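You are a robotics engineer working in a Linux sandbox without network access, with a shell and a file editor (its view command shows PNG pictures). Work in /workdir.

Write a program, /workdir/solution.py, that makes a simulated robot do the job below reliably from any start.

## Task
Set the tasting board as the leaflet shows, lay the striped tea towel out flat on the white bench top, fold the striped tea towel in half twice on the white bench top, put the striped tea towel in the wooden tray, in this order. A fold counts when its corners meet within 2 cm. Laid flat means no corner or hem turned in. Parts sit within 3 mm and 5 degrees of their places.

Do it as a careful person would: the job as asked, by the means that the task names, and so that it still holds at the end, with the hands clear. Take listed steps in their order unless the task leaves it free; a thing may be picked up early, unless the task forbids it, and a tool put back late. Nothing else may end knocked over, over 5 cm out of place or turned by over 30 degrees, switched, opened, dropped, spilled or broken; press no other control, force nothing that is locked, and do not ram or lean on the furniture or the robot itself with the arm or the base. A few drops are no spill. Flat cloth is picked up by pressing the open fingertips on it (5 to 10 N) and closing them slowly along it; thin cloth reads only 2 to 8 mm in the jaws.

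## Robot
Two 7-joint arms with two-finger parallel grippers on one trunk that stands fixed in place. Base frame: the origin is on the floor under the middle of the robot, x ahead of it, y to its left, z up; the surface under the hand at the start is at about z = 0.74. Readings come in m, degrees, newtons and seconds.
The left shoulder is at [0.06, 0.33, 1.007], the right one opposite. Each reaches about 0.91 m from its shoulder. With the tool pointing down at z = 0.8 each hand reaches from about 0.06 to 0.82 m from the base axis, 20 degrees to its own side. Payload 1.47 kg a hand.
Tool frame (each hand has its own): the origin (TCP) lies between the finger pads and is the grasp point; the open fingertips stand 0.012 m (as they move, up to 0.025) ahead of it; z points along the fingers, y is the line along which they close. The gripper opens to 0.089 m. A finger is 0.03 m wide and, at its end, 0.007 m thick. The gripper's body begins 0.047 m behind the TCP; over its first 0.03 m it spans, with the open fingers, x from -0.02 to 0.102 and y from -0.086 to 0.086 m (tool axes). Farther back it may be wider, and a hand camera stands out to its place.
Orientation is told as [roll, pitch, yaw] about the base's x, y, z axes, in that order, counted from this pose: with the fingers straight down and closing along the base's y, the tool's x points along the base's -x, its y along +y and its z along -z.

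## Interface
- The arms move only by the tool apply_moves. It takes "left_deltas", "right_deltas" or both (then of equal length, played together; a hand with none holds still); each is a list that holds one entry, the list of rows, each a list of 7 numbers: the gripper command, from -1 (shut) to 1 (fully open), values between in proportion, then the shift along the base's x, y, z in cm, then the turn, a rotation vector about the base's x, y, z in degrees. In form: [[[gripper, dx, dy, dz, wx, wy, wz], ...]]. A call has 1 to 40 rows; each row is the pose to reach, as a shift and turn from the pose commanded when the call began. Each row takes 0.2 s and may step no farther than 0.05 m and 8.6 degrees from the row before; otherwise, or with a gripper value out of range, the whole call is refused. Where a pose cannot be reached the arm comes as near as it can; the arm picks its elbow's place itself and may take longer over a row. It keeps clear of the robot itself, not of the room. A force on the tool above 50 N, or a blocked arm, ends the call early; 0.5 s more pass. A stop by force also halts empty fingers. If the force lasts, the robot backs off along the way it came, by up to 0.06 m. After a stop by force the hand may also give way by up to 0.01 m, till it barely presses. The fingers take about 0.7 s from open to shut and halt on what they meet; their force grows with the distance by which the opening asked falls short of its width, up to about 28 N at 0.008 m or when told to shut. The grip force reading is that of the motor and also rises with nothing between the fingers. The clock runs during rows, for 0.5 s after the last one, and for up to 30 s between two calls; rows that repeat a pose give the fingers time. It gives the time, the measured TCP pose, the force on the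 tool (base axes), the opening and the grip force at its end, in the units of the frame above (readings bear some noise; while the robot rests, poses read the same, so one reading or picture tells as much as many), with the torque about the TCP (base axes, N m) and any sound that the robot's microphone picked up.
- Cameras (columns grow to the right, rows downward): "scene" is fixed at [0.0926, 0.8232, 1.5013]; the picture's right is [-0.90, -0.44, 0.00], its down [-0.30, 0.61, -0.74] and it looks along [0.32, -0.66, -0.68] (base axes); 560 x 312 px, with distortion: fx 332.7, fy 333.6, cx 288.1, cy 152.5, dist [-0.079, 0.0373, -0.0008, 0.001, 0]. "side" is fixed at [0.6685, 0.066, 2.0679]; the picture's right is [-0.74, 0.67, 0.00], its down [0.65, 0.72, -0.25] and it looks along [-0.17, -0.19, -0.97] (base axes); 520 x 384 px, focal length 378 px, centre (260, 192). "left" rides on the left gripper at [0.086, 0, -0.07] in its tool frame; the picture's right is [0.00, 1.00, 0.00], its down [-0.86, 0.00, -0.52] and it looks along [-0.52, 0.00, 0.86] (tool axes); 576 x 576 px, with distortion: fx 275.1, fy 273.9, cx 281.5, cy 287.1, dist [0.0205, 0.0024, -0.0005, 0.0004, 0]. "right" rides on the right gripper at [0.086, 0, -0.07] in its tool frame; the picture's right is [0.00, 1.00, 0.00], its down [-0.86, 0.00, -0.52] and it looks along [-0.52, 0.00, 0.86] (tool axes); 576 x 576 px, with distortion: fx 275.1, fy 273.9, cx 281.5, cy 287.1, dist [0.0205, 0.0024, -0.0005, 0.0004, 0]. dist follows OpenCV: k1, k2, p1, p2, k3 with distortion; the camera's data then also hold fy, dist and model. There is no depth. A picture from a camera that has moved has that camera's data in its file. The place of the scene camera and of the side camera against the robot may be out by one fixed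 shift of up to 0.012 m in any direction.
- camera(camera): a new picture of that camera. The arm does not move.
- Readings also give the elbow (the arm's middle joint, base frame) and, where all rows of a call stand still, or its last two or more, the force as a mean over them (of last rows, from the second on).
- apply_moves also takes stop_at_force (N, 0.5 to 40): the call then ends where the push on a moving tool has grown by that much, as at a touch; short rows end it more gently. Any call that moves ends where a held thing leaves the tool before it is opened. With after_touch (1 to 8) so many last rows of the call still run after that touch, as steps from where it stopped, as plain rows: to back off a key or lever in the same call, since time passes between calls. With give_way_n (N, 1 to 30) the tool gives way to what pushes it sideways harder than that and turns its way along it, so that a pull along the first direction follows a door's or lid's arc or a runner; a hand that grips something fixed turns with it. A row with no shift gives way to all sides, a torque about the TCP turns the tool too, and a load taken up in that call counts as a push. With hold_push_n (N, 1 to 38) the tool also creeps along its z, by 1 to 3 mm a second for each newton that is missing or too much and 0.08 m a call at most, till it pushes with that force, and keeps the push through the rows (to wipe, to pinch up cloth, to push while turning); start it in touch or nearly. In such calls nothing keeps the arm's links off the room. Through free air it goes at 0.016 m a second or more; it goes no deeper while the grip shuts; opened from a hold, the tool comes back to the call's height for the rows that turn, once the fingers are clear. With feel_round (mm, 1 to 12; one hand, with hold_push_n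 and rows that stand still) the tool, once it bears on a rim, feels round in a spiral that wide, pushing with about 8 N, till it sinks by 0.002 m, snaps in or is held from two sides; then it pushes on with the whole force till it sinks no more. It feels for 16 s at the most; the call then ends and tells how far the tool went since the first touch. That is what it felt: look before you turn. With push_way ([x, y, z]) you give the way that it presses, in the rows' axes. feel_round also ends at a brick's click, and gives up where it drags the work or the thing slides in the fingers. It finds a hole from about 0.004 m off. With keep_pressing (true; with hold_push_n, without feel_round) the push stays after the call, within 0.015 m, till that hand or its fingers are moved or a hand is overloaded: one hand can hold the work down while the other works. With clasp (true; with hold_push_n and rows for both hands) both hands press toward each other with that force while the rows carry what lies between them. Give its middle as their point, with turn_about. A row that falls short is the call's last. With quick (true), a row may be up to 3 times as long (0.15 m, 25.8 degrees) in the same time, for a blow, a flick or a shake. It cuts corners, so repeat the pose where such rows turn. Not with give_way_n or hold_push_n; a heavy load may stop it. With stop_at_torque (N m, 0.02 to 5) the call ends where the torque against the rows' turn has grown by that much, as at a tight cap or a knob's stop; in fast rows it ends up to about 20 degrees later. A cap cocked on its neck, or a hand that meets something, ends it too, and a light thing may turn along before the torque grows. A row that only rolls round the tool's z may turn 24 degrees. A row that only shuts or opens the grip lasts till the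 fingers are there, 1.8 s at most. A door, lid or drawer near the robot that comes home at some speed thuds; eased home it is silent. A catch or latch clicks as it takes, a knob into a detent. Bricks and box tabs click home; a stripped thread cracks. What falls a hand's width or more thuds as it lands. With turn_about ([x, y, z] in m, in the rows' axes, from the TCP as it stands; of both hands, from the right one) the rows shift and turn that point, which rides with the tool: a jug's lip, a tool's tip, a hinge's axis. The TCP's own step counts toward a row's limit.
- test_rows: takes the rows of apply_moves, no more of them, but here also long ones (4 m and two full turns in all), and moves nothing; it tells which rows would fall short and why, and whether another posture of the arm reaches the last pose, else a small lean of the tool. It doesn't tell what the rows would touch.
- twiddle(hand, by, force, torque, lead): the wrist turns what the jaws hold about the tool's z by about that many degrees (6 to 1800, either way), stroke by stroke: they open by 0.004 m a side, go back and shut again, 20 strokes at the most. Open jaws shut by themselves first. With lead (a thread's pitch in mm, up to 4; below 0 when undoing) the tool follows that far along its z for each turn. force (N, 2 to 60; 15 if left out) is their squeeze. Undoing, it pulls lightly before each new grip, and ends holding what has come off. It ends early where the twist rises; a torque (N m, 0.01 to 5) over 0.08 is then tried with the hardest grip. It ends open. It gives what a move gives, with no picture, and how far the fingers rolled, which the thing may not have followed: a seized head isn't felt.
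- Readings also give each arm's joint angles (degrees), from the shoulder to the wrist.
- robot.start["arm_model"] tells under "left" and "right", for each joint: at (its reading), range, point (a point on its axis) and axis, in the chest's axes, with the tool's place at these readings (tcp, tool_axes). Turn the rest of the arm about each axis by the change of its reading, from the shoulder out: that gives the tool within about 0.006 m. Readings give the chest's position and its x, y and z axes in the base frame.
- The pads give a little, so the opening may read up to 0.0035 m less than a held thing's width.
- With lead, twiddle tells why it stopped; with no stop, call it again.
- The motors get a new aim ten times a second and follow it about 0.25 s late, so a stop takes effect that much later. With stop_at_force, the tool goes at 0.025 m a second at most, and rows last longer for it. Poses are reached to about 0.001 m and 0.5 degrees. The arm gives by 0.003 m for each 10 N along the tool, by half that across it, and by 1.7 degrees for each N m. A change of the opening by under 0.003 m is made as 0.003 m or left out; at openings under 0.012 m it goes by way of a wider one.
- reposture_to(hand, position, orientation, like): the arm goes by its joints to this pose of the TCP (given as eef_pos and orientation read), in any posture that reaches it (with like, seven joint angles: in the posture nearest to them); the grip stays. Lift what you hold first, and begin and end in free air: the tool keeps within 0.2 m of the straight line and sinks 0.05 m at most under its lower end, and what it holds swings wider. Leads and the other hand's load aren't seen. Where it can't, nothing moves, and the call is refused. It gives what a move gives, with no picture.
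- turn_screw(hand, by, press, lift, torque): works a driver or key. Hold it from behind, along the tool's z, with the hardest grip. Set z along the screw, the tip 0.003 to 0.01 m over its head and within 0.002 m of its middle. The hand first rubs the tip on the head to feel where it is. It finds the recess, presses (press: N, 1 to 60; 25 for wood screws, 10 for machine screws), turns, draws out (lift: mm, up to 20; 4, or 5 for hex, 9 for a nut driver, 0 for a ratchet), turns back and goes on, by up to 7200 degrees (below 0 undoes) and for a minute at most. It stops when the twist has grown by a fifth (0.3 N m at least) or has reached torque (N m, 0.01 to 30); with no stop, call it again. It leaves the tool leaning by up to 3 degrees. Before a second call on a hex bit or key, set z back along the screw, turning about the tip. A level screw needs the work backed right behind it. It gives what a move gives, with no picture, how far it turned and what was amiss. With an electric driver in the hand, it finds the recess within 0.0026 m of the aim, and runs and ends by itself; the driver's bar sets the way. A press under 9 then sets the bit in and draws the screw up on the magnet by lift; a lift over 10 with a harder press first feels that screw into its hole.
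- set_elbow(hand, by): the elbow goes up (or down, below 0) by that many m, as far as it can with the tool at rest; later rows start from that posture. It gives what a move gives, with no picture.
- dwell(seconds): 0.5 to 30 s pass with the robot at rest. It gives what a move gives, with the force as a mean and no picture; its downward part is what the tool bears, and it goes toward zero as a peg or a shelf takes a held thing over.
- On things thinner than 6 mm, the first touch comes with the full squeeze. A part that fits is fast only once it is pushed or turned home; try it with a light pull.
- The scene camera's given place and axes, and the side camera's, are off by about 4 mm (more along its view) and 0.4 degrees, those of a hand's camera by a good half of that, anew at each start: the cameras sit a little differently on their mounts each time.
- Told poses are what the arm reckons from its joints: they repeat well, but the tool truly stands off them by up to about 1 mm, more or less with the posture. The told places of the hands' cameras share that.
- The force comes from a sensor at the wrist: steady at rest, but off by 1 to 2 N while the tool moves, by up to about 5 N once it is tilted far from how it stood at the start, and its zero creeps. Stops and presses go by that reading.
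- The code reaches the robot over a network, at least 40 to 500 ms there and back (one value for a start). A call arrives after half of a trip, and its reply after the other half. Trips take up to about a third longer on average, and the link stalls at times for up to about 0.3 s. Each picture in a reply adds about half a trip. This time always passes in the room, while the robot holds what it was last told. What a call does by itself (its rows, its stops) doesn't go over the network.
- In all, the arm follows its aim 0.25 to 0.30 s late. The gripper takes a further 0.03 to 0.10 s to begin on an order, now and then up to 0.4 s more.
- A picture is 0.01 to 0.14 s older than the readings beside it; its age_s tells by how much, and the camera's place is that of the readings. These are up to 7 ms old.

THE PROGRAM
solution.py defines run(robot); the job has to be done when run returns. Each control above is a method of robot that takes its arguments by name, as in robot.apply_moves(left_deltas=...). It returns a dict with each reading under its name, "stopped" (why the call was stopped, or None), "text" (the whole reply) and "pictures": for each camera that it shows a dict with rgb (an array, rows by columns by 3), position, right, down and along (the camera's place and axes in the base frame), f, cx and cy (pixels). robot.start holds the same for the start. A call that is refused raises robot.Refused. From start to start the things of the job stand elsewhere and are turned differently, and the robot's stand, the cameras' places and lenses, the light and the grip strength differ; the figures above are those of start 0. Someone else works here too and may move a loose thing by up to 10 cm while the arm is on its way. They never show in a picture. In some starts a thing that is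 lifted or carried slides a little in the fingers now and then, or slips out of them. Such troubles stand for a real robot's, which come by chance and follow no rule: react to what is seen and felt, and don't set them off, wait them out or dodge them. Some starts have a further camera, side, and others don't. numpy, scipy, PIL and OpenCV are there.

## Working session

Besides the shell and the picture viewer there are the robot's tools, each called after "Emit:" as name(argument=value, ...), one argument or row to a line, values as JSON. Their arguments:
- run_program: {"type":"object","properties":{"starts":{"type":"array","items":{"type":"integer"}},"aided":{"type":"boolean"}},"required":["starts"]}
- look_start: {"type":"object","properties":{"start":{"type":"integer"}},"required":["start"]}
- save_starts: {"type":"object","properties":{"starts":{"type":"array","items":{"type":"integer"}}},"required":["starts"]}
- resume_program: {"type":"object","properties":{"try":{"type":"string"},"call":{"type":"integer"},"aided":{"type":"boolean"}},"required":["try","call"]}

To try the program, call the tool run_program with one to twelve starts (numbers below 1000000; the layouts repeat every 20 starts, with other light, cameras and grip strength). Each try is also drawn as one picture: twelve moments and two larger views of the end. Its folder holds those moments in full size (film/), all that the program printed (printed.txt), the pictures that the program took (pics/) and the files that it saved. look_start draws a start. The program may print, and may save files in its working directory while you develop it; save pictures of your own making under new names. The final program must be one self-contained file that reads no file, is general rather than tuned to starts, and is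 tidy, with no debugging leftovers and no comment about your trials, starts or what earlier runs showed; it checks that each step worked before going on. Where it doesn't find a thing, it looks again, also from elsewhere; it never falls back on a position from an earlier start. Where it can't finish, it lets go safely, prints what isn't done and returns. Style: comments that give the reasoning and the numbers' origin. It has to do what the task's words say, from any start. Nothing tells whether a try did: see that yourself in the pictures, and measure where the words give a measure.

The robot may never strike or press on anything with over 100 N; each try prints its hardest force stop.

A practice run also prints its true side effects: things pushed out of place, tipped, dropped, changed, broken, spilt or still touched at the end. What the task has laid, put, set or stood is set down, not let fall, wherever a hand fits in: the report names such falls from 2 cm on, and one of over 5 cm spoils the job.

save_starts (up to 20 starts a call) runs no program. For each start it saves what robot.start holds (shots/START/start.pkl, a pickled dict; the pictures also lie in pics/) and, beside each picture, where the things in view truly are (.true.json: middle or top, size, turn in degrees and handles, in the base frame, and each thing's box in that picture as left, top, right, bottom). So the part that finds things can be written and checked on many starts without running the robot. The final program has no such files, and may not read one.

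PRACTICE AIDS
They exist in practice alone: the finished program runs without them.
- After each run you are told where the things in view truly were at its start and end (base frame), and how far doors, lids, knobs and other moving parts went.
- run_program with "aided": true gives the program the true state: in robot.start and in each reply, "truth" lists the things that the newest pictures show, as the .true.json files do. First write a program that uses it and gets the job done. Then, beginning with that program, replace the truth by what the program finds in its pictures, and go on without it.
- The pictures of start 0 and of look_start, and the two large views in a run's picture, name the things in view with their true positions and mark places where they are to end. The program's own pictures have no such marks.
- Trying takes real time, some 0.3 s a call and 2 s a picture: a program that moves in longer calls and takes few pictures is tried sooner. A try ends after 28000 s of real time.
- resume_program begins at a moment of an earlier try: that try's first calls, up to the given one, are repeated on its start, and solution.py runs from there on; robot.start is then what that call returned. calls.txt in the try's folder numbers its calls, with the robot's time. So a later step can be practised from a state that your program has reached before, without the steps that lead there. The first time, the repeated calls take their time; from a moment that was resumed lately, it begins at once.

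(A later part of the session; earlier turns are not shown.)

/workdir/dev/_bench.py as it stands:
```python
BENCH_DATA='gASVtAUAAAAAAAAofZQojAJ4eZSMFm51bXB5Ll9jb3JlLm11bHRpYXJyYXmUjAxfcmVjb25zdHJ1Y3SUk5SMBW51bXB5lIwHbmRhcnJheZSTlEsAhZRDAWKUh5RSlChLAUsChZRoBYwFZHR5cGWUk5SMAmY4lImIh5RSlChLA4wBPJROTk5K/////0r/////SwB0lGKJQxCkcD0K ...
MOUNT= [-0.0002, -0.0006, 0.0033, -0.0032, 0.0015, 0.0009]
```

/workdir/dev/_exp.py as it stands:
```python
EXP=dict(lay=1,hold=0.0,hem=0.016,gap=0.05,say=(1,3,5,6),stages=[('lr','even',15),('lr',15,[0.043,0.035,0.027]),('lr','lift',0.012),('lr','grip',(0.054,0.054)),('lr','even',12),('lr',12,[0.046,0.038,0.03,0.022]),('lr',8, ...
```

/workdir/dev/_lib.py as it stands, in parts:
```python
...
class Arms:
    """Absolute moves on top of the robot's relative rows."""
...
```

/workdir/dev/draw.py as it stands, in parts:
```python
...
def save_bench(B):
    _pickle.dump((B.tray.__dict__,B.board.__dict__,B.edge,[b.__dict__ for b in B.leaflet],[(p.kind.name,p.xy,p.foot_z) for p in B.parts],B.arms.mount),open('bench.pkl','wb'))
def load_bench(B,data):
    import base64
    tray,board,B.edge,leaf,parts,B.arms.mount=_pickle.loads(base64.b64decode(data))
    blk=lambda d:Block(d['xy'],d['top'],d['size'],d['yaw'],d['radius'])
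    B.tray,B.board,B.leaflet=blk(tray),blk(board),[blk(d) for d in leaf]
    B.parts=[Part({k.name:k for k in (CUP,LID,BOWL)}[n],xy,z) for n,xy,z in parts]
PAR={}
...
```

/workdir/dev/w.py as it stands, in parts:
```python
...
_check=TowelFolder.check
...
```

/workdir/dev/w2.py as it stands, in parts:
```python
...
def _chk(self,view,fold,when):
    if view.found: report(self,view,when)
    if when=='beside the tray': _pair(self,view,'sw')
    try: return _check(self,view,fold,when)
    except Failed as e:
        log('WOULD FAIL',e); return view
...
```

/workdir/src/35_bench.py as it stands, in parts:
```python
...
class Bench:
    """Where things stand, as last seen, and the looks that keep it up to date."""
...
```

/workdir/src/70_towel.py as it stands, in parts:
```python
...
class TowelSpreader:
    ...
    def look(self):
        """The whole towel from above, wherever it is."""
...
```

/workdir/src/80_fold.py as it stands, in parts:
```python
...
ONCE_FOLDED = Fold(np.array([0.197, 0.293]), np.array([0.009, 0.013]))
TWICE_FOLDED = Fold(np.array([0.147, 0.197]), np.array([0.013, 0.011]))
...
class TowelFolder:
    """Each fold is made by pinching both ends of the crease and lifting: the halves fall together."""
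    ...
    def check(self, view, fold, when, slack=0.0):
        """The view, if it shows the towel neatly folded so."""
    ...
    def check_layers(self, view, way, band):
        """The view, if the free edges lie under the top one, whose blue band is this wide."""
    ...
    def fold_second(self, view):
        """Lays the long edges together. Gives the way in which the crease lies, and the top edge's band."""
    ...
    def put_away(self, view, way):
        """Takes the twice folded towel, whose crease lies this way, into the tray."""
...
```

```bash
cd /workdir && cat src/60_cloth.py; cat mk.sh dev/e.sh dev/rb.sh dev/d.sh
```

```text
# ---------------------------------------------------------------------------- holding cloth

TOUCH_Z = 0.7665      # the TCP's height with nearly shut fingertips on a layer of cloth
HANG_Z = 1.18         # the towel's length hangs free from here
HOLDING = 0.0013      # empty jaws read less, a doubled layer 0.002 or more
LIGHT_GAP = 0.006     # four layers fill this loosely, and are held with 3 to 5 N
PINCH_GAP = 0.048     # a narrower strip is too stiff to buckle up between the fingers
OTHER = {"left": "right", "right": "left"}
PARKED = {"left": Pose((0.33, 0.55), 1.02, 200), "right": Pose((0.36, -0.6), 1.02, 160)}
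PARKED_JOINTS = [-40, -15, 0, 125, 0, 72, 0]   # the elbow straight above the line of the arm


class Line:
    """Two hands on a line, with their fingers closing across it.

    The heading points from the right hand to the left; flips: each hand's yaw against it.
    """

    def __init__(self, middle, heading, span, flips):
        self.middle, self.heading, self.span, self.flips = np.array(middle), heading, span, flips

    @classmethod
    def through(cls, poses, flips):
        left, right = poses["left"].xy, poses["right"].xy
        return cls((left + right) / 2, wrap(heading(left - right) - 90.0) + 90.0, dist(left, right), flips)

    def but(self, **changes):
        return Line(**{**vars(self), **changes})

    def holding(self, z, lean=(0.0, 0.0)):
        """Shut hands with this lean, and as little more as reach and the room between them call for."""
        way = direction(self.heading)
        for splay in range(0, 31, 5):
            poses = {}
            for hand, side in zip(HANDS, (1, -1)):
                xy = self.middle + side * self.span / 2 * way
                apart = splay * unit(0.7 * unit(xy - SHOULDER[hand]) - side * way)
                yaw = within_turn(hand, xy, self.heading + self.flips[hand])
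                poses[hand] = in_reach(hand, Pose(xy, z, yaw, lean + apart, 0.0))
            if room_between(*poses.values()) > 0.012:
                break
        return poses


def within_turn(hand, xy, yaw):
    """The nearest yaw that keeps the last joint (175 degrees each way) off its stops."""
    return np.clip(yaw, mid_yaw(hand, xy) - 162, mid_yaw(hand, xy) + 162)


class Pin:
    """The inner fingertip holds cloth down at a spot, this much higher than the outer one."""

    def __init__(self, spot, inward, yaw, higher, pitch=(0.0, 0.0)):
        self.spot, self.inward, self.yaw, self.higher = spot, inward, yaw, higher
        self.pitch = np.array(pitch)

    def pose(self, gap):
        roll, tip = np.arcsin(self.higher / (max(gap, 0.01) + 0.007)), fingertip(gap)
        xy = self.spot - (tip * np.sin(roll) + gap / 2 * np.cos(roll)) * self.inward
        z = BENCH_Z + self.higher + tip * np.cos(roll) - gap / 2 * np.sin(roll)
        return Pose(xy - tip * np.radians(self.pitch), z + 0.0002 * np.linalg.norm(self.pitch), self.yaw,
                    np.degrees(roll) * self.inward + self.pitch, gap)


def moved(pose, start, end):
    """The pose, changed as from start to end."""
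    return Pose(*(p + b - a for p, a, b in zip(pose._fields(), start._fields(), end._fields()))).but(gap=end.gap)


class ClothHands:
    """Pinching, lifting and laying cloth."""

    def __init__(self, bench):
        self.bench, self.arms = bench, bench.arms

    @property
    def holders(self):
        return [h for h in HANDS if self.arms.pose[h].gap <= LIGHT_GAP and self.arms.gap(h) >= HOLDING]

    def pinch_choices(self, hand, spot, yaws, gap=PINCH_GAP):
        """The poses that can pinch a spot, each with its cost; the best yaws come first.

        The hand may pitch, but not roll: that would lift one finger off the cloth.
        """
        choices = []
        for rank, yaw in enumerate(yaws):
            for pitch in (0, 7, -7, 14, -14, 21, -21, 28, -28):
                pose = Pose(spot, TOUCH_Z + 0.0002 * abs(pitch), wind(hand, spot, yaw), pitch * direction(yaw), gap)
                if (pose.yaw == within_turn(hand, spot, pose.yaw) and spot[0] > self.bench.edge + 0.012
                        and NEAREST < stretch(hand, pose) < FARTHEST + 0.012
                        and self.bench.clearance(hand_points(pose)) > 0.003):
                    choices.append((abs(pitch) + 4 * rank, pose))
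        return sorted(choices, key=lambda c: c[0])

    def plan(self, choices):
        """The cheapest poses that leave room between the hands; None if there are none."""
        both = [choices.get(h, [(0.0, self.arms.pose[h])])[:30] for h in HANDS]
        for _, left, right in sorted(((a + b, l, r) for a, l in both[0] for b, r in both[1]),
                                     key=lambda plan: plan[0]):
            if room_between(left, right) > 0.015:
                return {h: p for h, p in zip(HANDS, (left, right)) if h in choices}
        return None

    def approach(self, poses):
        """Each hand turns to its yaw while it is still well apart from the other one."""
        goals = {**self.arms.pose, **poses}
        for hand in sorted(poses, reverse=True):
            away = 0.06 * unit(goals[hand].xy - goals[OTHER[hand]].xy)
            self.bench.travel({hand: poses[hand].but(xy=poses[hand].xy + away, z=0.9)})
        above = {h: p.but(z=p.z + 0.012) for h, p in poses.items()}
        if not (self.arms.move({h: [p.but(z=0.85), p] for h, p in above.items()}, step=0.025, rest=1)
                or self.arms.move(above, step=0.01, rest=2)):
            raise Failed("a hand did not get to the cloth")

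    def work_fingers(self, hands, gaps, push):
        """Takes the jaws through these gaps while the fingertips press on the cloth."""
        # The fingers are only told a row at a time if the rows differ in place, too.
        self.arms.play({h: [self.arms.pose[h].but(gap=gap, xy=self.arms.pose[h].xy + (0.0002 * (k % 2), 0))
                            for k, gap in enumerate([gaps[0]] * 3 + [*gaps] + [gaps[-1]] * 2, 1)]
                        for h in hands}, hold_push_n=push)

    def press_evenly(self, hands, push):
        """Presses the open fingertips on the cloth, and rolls each hand till both bear alike.

        A hand gets to its pose within half a degree, and that leaves one finger with all the push.
        """
        arms = self.arms
        free = {h: arms.wrench(h) for h in hands}
        arms.play({h: [arms.pose[h]] * 8 for h in hands}, hold_push_n=push)
        for _ in range(3):
            ahead = {h: direction(arms.pose[h].yaw) for h in hands}
            twist = {h: (arms.wrench(h) - free[h])[1, :2] @ ahead[h] for h in hands}
            if all(abs(t) < 0.006 * push for t in twist.values()):   # the push is within 6 mm of the middle
                break
            # Arm and pads together give by some 3 degrees for each N m.
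            arms.play({h: [arms.pose[h].but(lean=arms.pose[h].lean + 3.0 * twist[h] * left_of(ahead[h]))] * 4
                       for h in hands}, hold_push_n=push)

    def pinch(self, poses, evenly=False):
        """Presses the open fingertips on the cloth and shuts them slowly along it."""
        self.approach(poses)
        if evenly:
            self.press_evenly(poses, 7)
        for _ in range(3):
            self.work_fingers(poses, np.linspace(max(p.gap for p in poses.values()), 0.0, 7), push=7)
            poses = {h: p.but(gap=p.gap + 0.008) for h, p in poses.items() if h not in self.holders}
            if not poses:
                return
            self.arms.move({h: p.but(z=p.z + 0.012, gap=0.0) for h, p in poses.items()})
            self.arms.grip({h: p.gap for h, p in poses.items()})
        raise Failed("the cloth could not be pinched")

    def pinch_two_layers(self, poses, at_hems):
        """A hard press makes the lower layer buckle along with the upper one.

        Once the pleat stands, the press is eased so that the fingers slide up to it and gather no
        more. The hand at the open hems grips lightly, or it would squeeze the inner pleat out.
        """
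        self.press_evenly(poses, 15)
        self.work_fingers(poses, np.linspace(poses[at_hems].gap, 0.024, 5), push=15)
        self.work_fingers(poses, np.linspace(0.024, LIGHT_GAP, 4), push=2)
        self.arms.grip({OTHER[at_hems]: 0.0})

    def wipe(self, hand, pin, gap):
        """One fingertip holds the cloth down, while the other sweeps out just over it."""
        gaps = np.linspace(0.014, gap, 17)
        first = pin.pose(gaps[0])
        self.approach({hand: first.but(z=first.z - 0.004)})
        self.arms.play({hand: [self.arms.pose[hand]] * 10}, hold_push_n=8)
        path = [moved(self.arms.pose[hand], first, pin.pose(gap)) for gap in gaps]
        # The arm follows a row later than the fingers do.
        self.arms.play({hand: [p.but(gap=gap, xy=p.xy + (0.0002 * (k % 2), 0))
                               for k, (p, gap) in enumerate(zip(path + path[-1:], [gaps[0], *gaps]))]}, hold_push_n=8)
        self.arms.move(self.raised([hand], 0.05), step=0.02)

    def follow(self, stations, step=0.03, rest=0, **options):
        """Takes the holding hands through these poses, and checks that they still have the cloth."""
        def far_off():
            return not options and any(dist(self.arms.pose[h].pos, p.pos) > 0.05 for h, p in stations[-1].items())

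        stations = [{h: p.but(gap=self.arms.pose[h].gap) for h, p in s.items()} for s in stations]
        self.arms.move({h: [s[h] for s in stations] for h in stations[0]}, step, 7.0, rest, **options)
        if far_off() and not self.arms.reply["stopped"]:   # a long way is broken off where the arm lags
            self.arms.move(stations[-1], step, 7.0, rest)
        if any(self.arms.gap(h) < HOLDING for h in stations[0]):
            raise Failed("the cloth slipped from the fingers")
        if far_off():
            raise Failed("an arm was held up")

    def clear(self, poses):
        """These poses, each raised till the hand could open there without touching anything."""
        poses = dict(poses)
        for hand in poses:
            while self.bench.clearance(hand_points(poses[hand].but(gap=0.045))) < 0.006:
                poses[hand] = poses[hand].but(z=poses[hand].z + 0.005)
        return poses

    def raised(self, hands, by):
        return {h: in_reach(h, self.arms.pose[h].but(z=self.arms.pose[h].z + by)) for h in hands}

    def release(self, hands, gap=0.045):
        self.arms.grip({h: gap for h in hands})
        self.arms.move(self.raised(hands, 0.04), step=0.02)

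    def sliding_pose(self, hand, spots, shift):
        """Fingertips on the first of these spots from which they can go on freely; or None."""
        for xy in spots:
            ends = [in_reach(hand, Pose(at, TOUCH_Z, mid_yaw(hand, xy), gap=0.03)) for at in (xy, xy + shift)]
            pose = max(ends, key=lambda p: np.linalg.norm(p.lean))
            lowest = hand_points(pose)[:, 2].min()
            pose = pose.but(xy=xy - 0.02 * pose.axes[:2, 2], z=pose.z + BENCH_Z - lowest - 0.004)
            if all(self.bench.clearance(hand_points(pose) + (*(t * shift), 0.0)) > 0.008 for t in (0, 0.5, 1)):
                return pose
        return None

    def slide(self, poses, shifts):
        """Presses the fingertips on flat cloth and draws it along the bench."""
        self.approach(poses)
        self.arms.play({h: [self.arms.pose[h].but(xy=self.arms.pose[h].xy + t * shifts[h])
                            for t in (0, 0, 0, *np.linspace(0, 1, 10), 1)] for h in poses}, hold_push_n=4)
        self.arms.move(self.raised(poses, 0.04), step=0.02)

    def swing(self, hand, start, turn, goal):
        """Presses on the middle of a pile and slides it, turning, to a place. It goes as a whole."""
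        self.approach({hand: start})
        self.arms.play({hand: [self.arms.pose[hand]] * 10}, hold_push_n=4)
        pose, rows = self.arms.pose[hand], int(max(abs(turn) / 7.5, dist(start.xy, goal) / 0.01)) + 3
        self.arms.play({hand: [pose.but(xy=pose.xy + t * (goal - start.xy), yaw=pose.yaw + t * turn)
                               for t in (0, *np.linspace(0, 1, rows), 1)]}, hold_push_n=4)
        self.arms.move(self.raised([hand], 0.04), step=0.02)

    def park(self, hand):
        """Takes an empty hand out of the other one's way and view."""
        pose = self.arms.pose[hand]
        if dist(pose.xy, PARKED[hand].xy) > 0.01:
            away = 0.07 * unit(pose.xy - self.arms.pose[OTHER[hand]].xy)
            self.bench.travel({hand: pose.but(xy=pose.xy + away, z=max(pose.z, 0.95))})
            self.bench.travel({hand: PARKED[hand]})
        if self.arms.elbow_is_out(hand):
            self.arms.repose(hand, PARKED_JOINTS)
#!/bin/bash
# mk.sh            -> the final program
# mk.sh FILES...   -> the same with development wrappers
cd /workdir
if [ $# = 0 ]; then cat src/[1-9]*.py > solution.py; else cat src/[1-9]*.py dev/dbg.py "$@" > solution.py; fi
python3 -m py_compile solution.py
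#!/bin/bash
cd /workdir; echo "EXP=dict($1)" > dev/_exp.py; ./mk.sh dev/draw.py dev/w.py dev/_bench.py dev/_exp.py $2
#!/bin/bash
# rb.sh RUN -> dev/_bench.py with bench and mount
cd /workdir; dev/bb.sh $1
python3 - $1 >> dev/_bench.py <<'P'
import sys,re
l=[l for l in open('/workdir/runs/'+sys.argv[1]+'/log.txt') if l.startswith('mount')][-1]
print('MOUNT=',[float(x) for x in re.findall(r'-?\d+\.\d*',l)])
P
#!/bin/bash
cd /workdir; R=$(ls -d runs/* | tail -1); date +%T; grep -vE "^  #|^TOWEL|^zero|^track|^LOOK [0-9]|^   corners|^RES f1" $R/log.txt | cut -c1-200
```

```bash
cd /workdir && cat dev/w.py; cat dev/r28.py; cat dev/dbg.py; cat src/50_towel_see.py
```

```text
# development wrappers round the final program
_print=print
def print(*a): log('SAY',*a); _print(*a)
def _after(cls,name,fn):
    old=getattr(cls,name)
    def new(self,*a,**k):
        r=old(self,*a,**k); fn(self,r,*a,**k); return r
    setattr(cls,name,new)
def _rel(self,name,way): frame(self,None,-way,left_of(way))(name)
_after(TowelSpreader,'look',lambda s,v:dlook(s,v))
_after(TowelSpreader,'lack_from_above',lambda s,r,c:log('LOOK above',round(1e3*r,1)))
_after(TowelView,'drawn_in',lambda s,r:log('faults',np.round(1e3*r)))
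_after(TowelSpreader,'wipe_from',lambda s,r,*a:log('WIPE',r,*a))
_after(TowelFolder,'calibrate',lambda s,r,*a:(log('mount',s.arms.mount['right']),dcorners(s,r)))
_after(TowelFolder,'square_up',lambda s,r,*a:log('LOOK squared',tsum(s),'call',s.arms.robot.n))
_after(TowelFolder,'lay_crease',lambda s,r,st,way,by:_rel(s,'off',way))
_after(TowelFolder,'take_crease',lambda s,r,sh,way,d:(log('held',s.arms.gap('right')),_rel(s,'shut',way)))
_after(TowelFolder,'carry',lambda s,r,sh,way,d:_rel(s,'intray',way))
_after(ClothHands,'pinch_two_layers',lambda s,r,p:(log('LOOK two',*[s.arms.gap(h) for h in p]),_rel(s,'shut',direction(p['right'].yaw+90))))
_after(ClothHands,'pinch',lambda s,r,p,evenly=False:log('pinched',*[s.arms.gap(h) for h in p]))
_after(Arms,'wrench',lambda s,r,h:log('   wr',h[0],round(r[0,2],1),round(r[1,:2]@direction(s.pose[h].yaw),3)))
_after(BoardSetter,'run',lambda s,r:(save_bench(s.bench),log('TOWEL call',s.arms.robot.n)))
_check=TowelFolder.check
def _chk(self,view,fold,when):
    if view.found: report(self,view,when)
    return _check(self,view,fold,when)
TowelFolder.check=_chk
_run=run
def run(robot): _run(Spy(robot))
def two(H,poses):
    A=H.arms; u=direction(poses['right'].yaw+90); v=direction(poses['right'].yaw)
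    def say(n):
        log('LOOK',n,*[f"{h[0]} g{A.gap(h)} F{A.force(h)[2]:.1f} z{A.measured(h).z}" for h in poses],'t',A.reply['clock']); 
        if PAR['pics']: big(A,f'3{n}')
        frame(H,None,u,v)(f's{n}')
    g={h:p.gap for h,p in poses.items()}
    for i,st in enumerate(PAR['stages']):
        hs=[h for h in HANDS if h[0] in st[0]]
        if st[1]=='even': H.press_evenly(hs,st[2]); continue
        if st[1]=='lift':
            A.move({h:A.pose[h].but(z=A.pose[h].z+st[2]) for h in hs},step=0.01,rest=1)
        elif st[1]=='ease':
            A.play({h:[A.pose[h]]*st[3] for h in hs},hold_push_n=st[2])
        elif st[1]=='grip':
            A.grip({h:x for h,x in zip(HANDS,st[2]) if h in hs}); g.update({h:x for h,x in zip(HANDS,st[2]) if h in hs})
        elif st[1]=='to':
            A.move({h:poses[h].but(z=poses[h].z+st[2],gap=A.pose[h].gap) for h in hs},step=0.01,rest=1)
        else:
            H.work_fingers(hs,[g[hs[0]],*st[2]],st[1]); g.update(dict.fromkeys(hs,st[2][-1]))
        if i in PAR.get('say',range(20)): say(i)
    log('pinched',*[A.gap(h) for h in poses])
ClothHands.pinch_two_layers=two
_holding=Line.holding
def _hold(self,z,lean=(0.0,0.0)):
    p=_holding(self,z,lean); p['left']=p['left'].but(gap=PAR['hold']); return p
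Line.holding=_hold
def fold_second(self, view):
        plan = Plan(view.plan.pic, BENCH_Z + 0.006, view.centre, 0.25)
        shape = TowelView(plan).rectangle()
        out = shape.axes[0] * np.sign(shape.axes[0, 1])
        across, half = left_of(out), shape.size[0] / 2
        spine, hem = (stripe_edge(plan, shape.xy + along * out, across) for along in (PAR['spine'] - half, half - PAR['hem']))
        line = Line((spine + hem) / 2, heading(hem - spine), dist(spine, hem), {"left": 180.0, "right": 0.0})
        poses = {h: p.but(z=p.z + 0.002) for h, p in self.plan_line(line, PAR['gap']).items()}
        self.hands.approach({h: p.but(z=p.z + 0.035) for h, p in poses.items()})
        poses = {h: p.but(xy=stripe_edge(Plan(self.arms.picture(h), plan.z, p.xy, 0.03), p.xy, across)+PAR['off']*across)
                 for h, p in poses.items()}
        self.arms.move({h: p.but(z=p.z + (PAR['lup'] if h=='left' else 0.002)) for h, p in poses.items()}, step=0.012, rest=2)
        self.hands.pinch_two_layers(poses)
        self.hands.follow([line.holding(0.82), line.holding(0.935)], step=0.025, rest=1)
        way, origin = direction(150.0), self.spreader.origin
        _rel(self,'up',way); log('gaps',*[self.arms.gap(h) for h in HANDS]); wide(self.arms,'39')
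        if not PAR['lay']: raise RuntimeError('stop')
        end = origin + (max(0.127, 0.44 - origin[0]), 0.226)
        self.lay_crease(self.free_track(line.but(middle=end, heading=60.0), way, SECOND_TRACK, TWICE_FOLDED.size, -ROLL * way), way, 0.03)
        return way
TowelFolder.fold_second=fold_second
def run(robot):
    S=Spy(robot); A=Arms(S); B=Bench(A); load_bench(B,BENCH_DATA); save_bench(B); A.mount['right']=np.array(MOUNT)
    PAR.update(pics=1,lay=0,spine=0.019,hem=0.021,gap=0.052,off=0.0,lup=0.002); PAR.update(EXP)
    try:
        W=TowelSpreader(B); log('TOWEL call',S.n,EXP)
        F=TowelFolder(W); H=W.hands
        v=W.look(); report(W,v,'f1'); way=F.fold_second(v); v=W.look(); report(W,v,'f2')
    except Exception as e:
        import traceback; log(traceback.format_exc()[-200:] if 'stop' not in str(e) else '')

# ---------------- development only ----------------
import time as _time, pickle as _pickle
_T0=_time.time(); _LOG=[]; _N=[0]
def log(*a):
    with open('log.txt','a') as f: f.write(' '.join(np.array2string(x,precision=4,suppress_small=True) if isinstance(x,np.ndarray) else (f'{x:.4g}' if isinstance(x,float) else str(x)) for x in a)+'\n')
def truth(r,name): return [t for t in (r.get('truth') or []) if t['name']==name]
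class Spy:
    def __init__(s,robot):
        s.r=robot; s.start=robot.start; s.Refused=robot.Refused; s.n=0; s.truth=robot.start.get('truth')
        if 'left_eef_pos' not in s.start: s.start={**s.start,**s.dwell(seconds=0.5)}
    def __getattr__(s,name):
        f=getattr(s.r,name)
        def g(**kw):
            r=f(**kw); s.n+=1
            if r.get('truth'): s.truth=r['truth']
            if name=='camera':
                c=kw['camera']; p=r['pictures'][c]
                _pickle.dump({'pic':{k:v for k,v in p.items() if k!='rgb'},'truth':r.get('truth'),'r':{k:v for k,v in r.items() if k not in('pictures','truth','text')}},open(f'c{s.n:03d}_{c}.pkl','wb'))
                log(f'  #{s.n} camera {c}')
            elif name=='test_rows':
                if 'fall short' in r['text']: log(f'  #{s.n} test',r['text'][:260])
            else:
                hs=[h for h in HANDS if h+'_deltas' in kw] or ([kw['hand']] if 'hand' in kw else [])
                extra=[l for l in r['text'].split('\n') if not l.startswith(('clock','left_','right_','chest','left joints','right joints'))]
                o={k:v for k,v in kw.items() if 'deltas' not in k}
                t=truth(r,'striped tea towel')
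                log(f"  #{s.n} {r['clock']:.1f}s/{_time.time()-_T0:.0f} {name[:5]}",o or '',*[f"{h[0]} n{len(kw.get(h+'_deltas',[[]])[0])} {r[h+'_eef_pos']} {r[h+'_orientation']} F{r.get(h+'_mean force') or r[h+'_force']} g{r[h+'_finger_gap']}/{r[h+'_gripper_force']} J{[int(j) for j in r[h+'_joint angles']]}" for h in hs],*[e[:230] for e in extra], ('\n        T '+str(t[0]['own_corners'])+' '+str(t[0]['lies_open'])+' '+str(t[0]['top_z'])) if t and globals().get('LOGT') else '')
            return r
        return g
TN={'brewing cup':'brewing cup','lid':'china lid','bowl':'tasting bowl'}
def near(A,kind,xy):
    T=[t for t in A.robot.truth or [] if t['name']==TN[kind.name]]
    if T:
        t=min(T,key=lambda t:dist(t['centre'][:2],xy)); log('      true',np.array(t['centre'][:2])-xy,'foot',t['foot_top_z'][0],'tilt',t['tilt'])
def tlog(S):
    for t in S.truth or []:
        if t['name'] in('tasting board','brewing cup','china lid','tasting bowl'): log('   true',t['name'],t['centre'],t.get('yaw'),t.get('tilt'),t.get('foot_top_z'))


# ---------------------------------------------------------------------------- seeing the towel

# The towel, measured lying flat: the stripes run along its length; each edge band is blue.
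TOWEL_LENGTH, TOWEL_WIDTH = 0.395, 0.294
STRIPE_PERIOD, WHITE_STRIPE, EDGE_BANDS = 0.038, 0.0125, (0.026, 0.016)


def is_blue(colour):
    """Lit folds still have twice as much blue as red; the bluest shadows have 1.3 times."""
    return (colour[..., 2] > 1.6 * colour[..., 0]) & (colour[..., 2] > 0.25)


def stripe_edge(plan, xy, way):
    """The place, moved along this way onto the edge of a stripe if one is within 6 mm."""
    steps = np.arange(-0.006, 0.0061, 0.001)
    spots = xy + np.outer(steps, way)[:, None] + np.outer(np.arange(-0.01, 0.011, 0.002), left_of(way))
    change = np.diff(is_blue(plan.sample(plan.colour, spots)).mean(1))
    return xy + way * (change @ (steps[1:] - 0.0005) / change.sum() if abs(change.sum()) > 0.7 else 0.0)


class Tip:
    """A point that sticks out of the towel's outline.

    match is near 1 where the stripes round it are those of a corner lying open; side and
    hem are then the ways in which the long edge and the short one run from it.
    """

    def __init__(self, xy, inward, match, side=None, hem=None):
        self.xy, self.inward, self.match, self.side, self.hem = xy, inward, match, side, hem
        self.is_open = match > 0.75

    def ends_hem_at(self, xy, least):
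        """Whether this corner's short hem runs to that place, and is at least so long."""
        return least < dist(self.xy, xy) < 0.31 and self.hem @ unit(xy - self.xy) > 0.9


class TowelView:
    """The towel's blue stripes and outline in a plan of the bench."""

    def __init__(self, plan):
        self.plan = plan
        blue = plan.opened(is_blue(plan.colour) & plan.seen, 0.003)
        blobs = plan.outlines(plan.closed(blue, 0.031))   # bridges the white stripes
        self.found = bool(blobs) and area_of(blobs[0]) > 0.002
        if self.found:
            self.outline = blobs[0]
            self.mask = plan.filled(self.outline)
            self.blue = blue & self.mask
            self.area = area_of(self.outline)
            self.centre = plan.xy[self.mask].mean(0)
            self.whole = plan.shows_all(self.outline)

    def rectangle(self):
        """The rectangle that most of the outline lies on; its yaw is that of its shorter side."""
        def block(p):
            return Block(p[:2], BENCH_Z, p[2:4], np.degrees(p[4]))

        first = Block.round_outline(self.outline, BENCH_Z)
        fit = least_squares(lambda p: block(p).beside(self.outline) / 0.0015,
                            [*first.xy, *(first.size - 0.002), np.radians(first.yaw)],
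                            x_scale=0.002, loss="cauchy")
        return block(fit.x)

    def quadrangle(self):
        """Where lines along the four sides meet: near right, far right, far left, near left."""
        shape = self.rectangle()
        corners = np.array(sorted(shape.corners, key=lambda c: heading(c - shape.xy)))
        sides = []
        for start, end in zip(corners, np.roll(corners, -1, 0)):
            way = unit(end - start)
            along, aside = ((self.outline - start) @ np.column_stack([way, left_of(way)])).T
            near = (abs(aside) < 0.015) & (along > 0.02) & (along < dist(start, end) - 0.02)
            # White stripes end at a hem unseen, which dents it: the outer part is what counts.
            fit = np.zeros(2)
            for _ in range(2):
                if near.any() and np.ptp(along[near]) > 0.08:
                    fit = np.polyfit(along[near], aside[near], 1)
                near &= aside < np.polyval(fit, along) + 0.0005
            normal = left_of(way) - fit[0] * way
            sides.append((normal, normal @ start + fit[1]))
        return np.array([np.linalg.solve([a[0], b[0]], [a[1], b[1]])
                         for a, b in zip(sides[-1:] + sides, sides)])

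    @property
    def is_spread(self):
        """Whether the towel lies mostly open, with its length along x."""
        return self.area > 0.8 * TOWEL_LENGTH * TOWEL_WIDTH and abs(self.rectangle().axes[1, 0]) > 0.85

    def drawn_in(self):
        """How far the corners of the spread towel fall short, then its sides, then its size."""
        corners = self.quadrangle()
        ends = np.roll(corners, -1, 0)
        sides = self.gap_to(np.linspace(corners, ends, 9)[1:-1].reshape(-1, 2))
        size = np.linalg.norm(ends - corners, axis=1).reshape(2, 2).mean(0)
        return np.array([*self.gap_to(corners), sides.max(), *((TOWEL_LENGTH, TOWEL_WIDTH) - size)])

    def margin(self, out):
        """The most cloth that shows, this way out, beyond the last white stripe of the twice folded towel."""
        middle, widths = self.rectangle().xy, []
        steps = np.arange(-0.05, 2 * STRIPE_PERIOD - 0.05, 0.001)
        across, along = ((self.outline - middle) @ np.column_stack([out, left_of(out)])).T
        for place in (-0.075, 0.0, 0.075):
            spots = middle + np.outer(steps, out)[:, None] + np.outer(place + np.arange(-0.01, 0.011, 0.002), left_of(out))
            white = 1.0 - self.plan.sample(self.blue, spots).mean(1)
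            stripe = np.angle(white @ np.exp(2j * np.pi * steps / STRIPE_PERIOD)) / (2 * np.pi) * STRIPE_PERIOD
            widths.append(across[abs(along - place) < 0.025].max() - (stripe + STRIPE_PERIOD + WHITE_STRIPE / 2))
        return max(widths)

    def gap_to(self, places):
        """How far each place is from the outline."""
        return np.linalg.norm(self.outline - np.asarray(places)[:, None], axis=2).min(1)

    def tips(self):
        """The outline's convex points, each tried against the pattern of a corner."""
        line, reach = self.outline, int(0.024 / self.plan.cell)
        chord = (np.roll(line, reach, 0) + np.roll(line, -reach, 0)) / 2
        jut = np.linalg.norm(chord - line, axis=1) * self.plan.sample(self.mask, chord)
        tips = []
        for i in np.argsort(-jut):
            if jut[i] < 0.0075:
                break
            if all(dist(line[i], t.xy) > 0.022 for t in tips):
                tips.append(self._as_corner(line[i], unit(chord[i] - line[i])))
        return tips

    def _as_corner(self, xy, inward):
        # A patch of 45 by 62 mm from the corner on takes in the edge band, the first white
        # stripe and part of the next blue one; a 10 mm margin round it has to be bare bench.
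        u, v = (a.ravel() for a in np.meshgrid(np.arange(-0.0085, 0.045, 0.003),
                                               np.arange(-0.0085, 0.062, 0.003)))
        shifts = np.stack(np.meshgrid(*[np.arange(-0.004, 0.0041, 0.002)] * 2), -1).reshape(-1, 2)
        best = Tip(xy, inward, 0.0)
        for band in EDGE_BANDS:
            inside = (u > 0) & (v > 0)
            stripe = inside & ((v < band) | ((v - band) % STRIPE_PERIOD > WHITE_STRIPE))
            parts = (stripe, inside & ~stripe, (u < 0) & (v > 0), v < 0)
            for side in (1, -1):
                for turn in np.arange(-28.0, 29.0, 4.0):
                    along = direction(heading(inward) - 45 * side + turn)
                    across = side * left_of(along)
                    patch = np.outer(u, along) + np.outer(v, across)
                    right = self.plan.sample(self.blue, xy + shifts[:, None] + patch) == stripe
                    score = np.prod([right[:, part].mean(1) for part in parts], axis=0)
                    k = np.argmax(score)
                    if score[k] > best.match:
                        best = Tip(xy + shifts[k], unit(along + across), score[k], along, across)
        return best if best.match > 0.5 else Tip(xy, inward, best.match)
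```

```bash
cd /workdir && python3 - <<'P'
s=open('dev/w.py').read()
s=s.replace("lambda s,r,p:(log('LOOK two'","lambda s,r,p,at:(log('LOOK two'")
s=s.replace("def _chk(self,view,fold,when):","def _chk(self,view,fold,when,slack=0.0):").replace("return _check(self,view,fold,when)","return _check(self,view,fold,when,slack)")
open('dev/w.py','w').write(s)
P
cat > dev/r29.py <<'P'
def run(robot):
    S=Spy(robot); A=Arms(S); B=Bench(A); load_bench(B,BENCH_DATA); save_bench(B); A.mount['right']=np.array(MOUNT)
    PAR.update(pics=0)
    try:
        W=TowelSpreader(B); log('TOWEL call',S.n)
        F=TowelFolder(W); H=W.hands; F.slack=0.03
        way,band=F.fold_second(F.check(W.look(),ONCE_FOLDED,'after the first fold'))
        v=F.check(W.look(),TWICE_FOLDED,'after the second fold')
        F.put_away(F.check_layers(v,way,band),way)
    except Exception as e:
        import traceback; log(traceback.format_exc())
P
dev/e.sh '' dev/r29.py; cat dev/w2.py | head -30
```

```text
# one pass only; stereo pairs for the relief
def _pair(self,view,name):
    sh=view.rectangle(); across=sh.axes[0] if name!='f1' else sh.axes[1]
    if name=='f1': return
    ps=[self.bench.look_at('right',sh.xy+s*0.06*across,0.98,180) for s in (1,-1)]
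    _pickle.dump((ps,sh.__dict__,tw(self)),open(f'pair_{name}.pkl','wb'))
def _chk(self,view,fold,when):
    if view.found: report(self,view,when)
    if when=='beside the tray': _pair(self,view,'sw')
    try: return _check(self,view,fold,when)
    except Failed as e:
        log('WOULD FAIL',e); return view
TowelFolder.check=_chk
_free=TowelFolder.free_track
def _ft(self,line,way,track,*a):
    _rel(self,'up',way); wide(self.arms,'33' if track is SECOND_TRACK else '23')
    return _free(self,line,way,track,*a)
TowelFolder.free_track=_ft
_spread=TowelSpreader.spread_out
_ONCE=[]
def _sp(self):
    if _ONCE: raise RuntimeError('second attempt')
    _ONCE.append(1); return _spread(self)
TowelSpreader.spread_out=_sp
_look=TowelSpreader.look
def _lk(self):
    if self.arms.reply['clock']>1000: raise RuntimeError('too long')
    return _look(self)
TowelSpreader.look=_lk
```

Emit:
resume_program(
  try="095_start14",
  call=223,
  aided=true,
)

```text
start 14: the program ran to its end; ended at 648 s after 56 calls; force stops 0; side effects: none; picture: runs/102_start14/film.png
truly, at the start (base frame, m): tasting board middle [0.574, 0.12, 0.749], turned -62.0 degrees; brewing cup middle [0.542, 0.282, 0.768], turned 51.0 degrees; china lid middle [0.384, 0.382, 0.754], turned -15.0 degrees; tasting bowl middle [0.373, 0.283, 0.759], turned 93.0 degrees; tasting bowl middle [0.666, 0.305, 0.759], turned 22.0 degrees; tasting bowl middle [0.397, -0.005, 0.759], turned -37.0 degrees; striped tea towel middle [0.534, -0.127, 0.759], its own corners [[0.448, -0.13, 0.741], [0.516, -0.167, 0.741], [0.669, -0.044, 0.741], [0.539, -0.015, 0.742]], 23% lying open; white bench top top [0.646, -0.11, 0.74], turned -90.0 degrees; towel tray top [0.486, -0.47, 0.745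], turned -90.0 degrees; wooden tray middle [0.486, -0.47, 0.752], turned -90.0 degrees
truly, at the end (base frame, m): tasting board middle [0.573, 0.12, 0.749], turned -62.0 degrees; brewing cup middle [0.587, 0.168, 0.779], turned 55.0 degrees; china lid middle [0.587, 0.167, 0.814], turned -19.0 degrees; tasting bowl middle [0.525, 0.135, 0.771], turned -3.0 degrees; tasting bowl middle [0.56, 0.071, 0.771], turned 20.0 degrees; tasting bowl middle [0.621, 0.104, 0.771], turned -6.0 degrees; striped tea towel middle [0.484, -0.458, 0.749], its own corners [[0.385, -0.394, 0.746], [0.389, -0.404, 0.762], [0.391, -0.381, 0.75], [0.396, -0.384, 0.746]], 27% lying open; white bench top top [0.646, -0.11, 0.74], turned -90.0 degrees; towel tray top [0.486, -0.47, 0.745], turned -90.0 degrees; wooden tray middle [0.486, -0.47, 0.752], turned -90.0 degrees
The towel measures 199 by 300 mm after the first fold.
The towel measures 145 by 201 mm after the second fold.
The lower layers stand out by 11 mm.
The towel measures 143 by 198 mm beside the tray.
The towel measures 152 by 196 mm in the tray.
```

```bash
cd /workdir && dev/d.sh; ./mk.sh
```

```text
01:52:00
RES after the first fold pairs 6 15 all 300 fit [195. 295.] box [199. 300.]
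SAY The towel measures 199 by 300 mm after the first fold.
   wr l 0.3 -0.077
   wr r 0.2 0.11
   wr l 11.8 -0.321
   wr r 12.2 0.278
   wr l 15.1 -0.282
   wr r 15.2 0.237
   wr l 14.9 -0.19
   wr r 14.5 0.186
LOOK two 0.0087 0.0036
LOOK shut (-125,-3,2) (121,-2,14) (130,1,1) (-126,4,1)
LOOK off (-10,-5,1) (0,-1,16) (9,0,2) (0,6,1)
RES after the second fold pairs 15 17 all 20 fit [143. 196.] box [145. 201.]
SAY The towel measures 145 by 201 mm after the second fold.
SAY The lower layers stand out by 11 mm.
RES beside the tray pairs 14 17 all 19 fit [140. 193.] box [143. 198.]
SAY The towel measures 143 by 198 mm beside the tray.
held 0.0095
LOOK shut (-8,-6,1) (-3,0,17) (10,0,2) (1,5,1)
LOOK intray (-3,-5,6) (-13,-1,22) (10,1,10) (7,6,6)
RES in the tray pairs 15 26 all 27 fit [148. 191.] box [152. 196.]
SAY The towel measures 152 by 196 mm in the tray.
```

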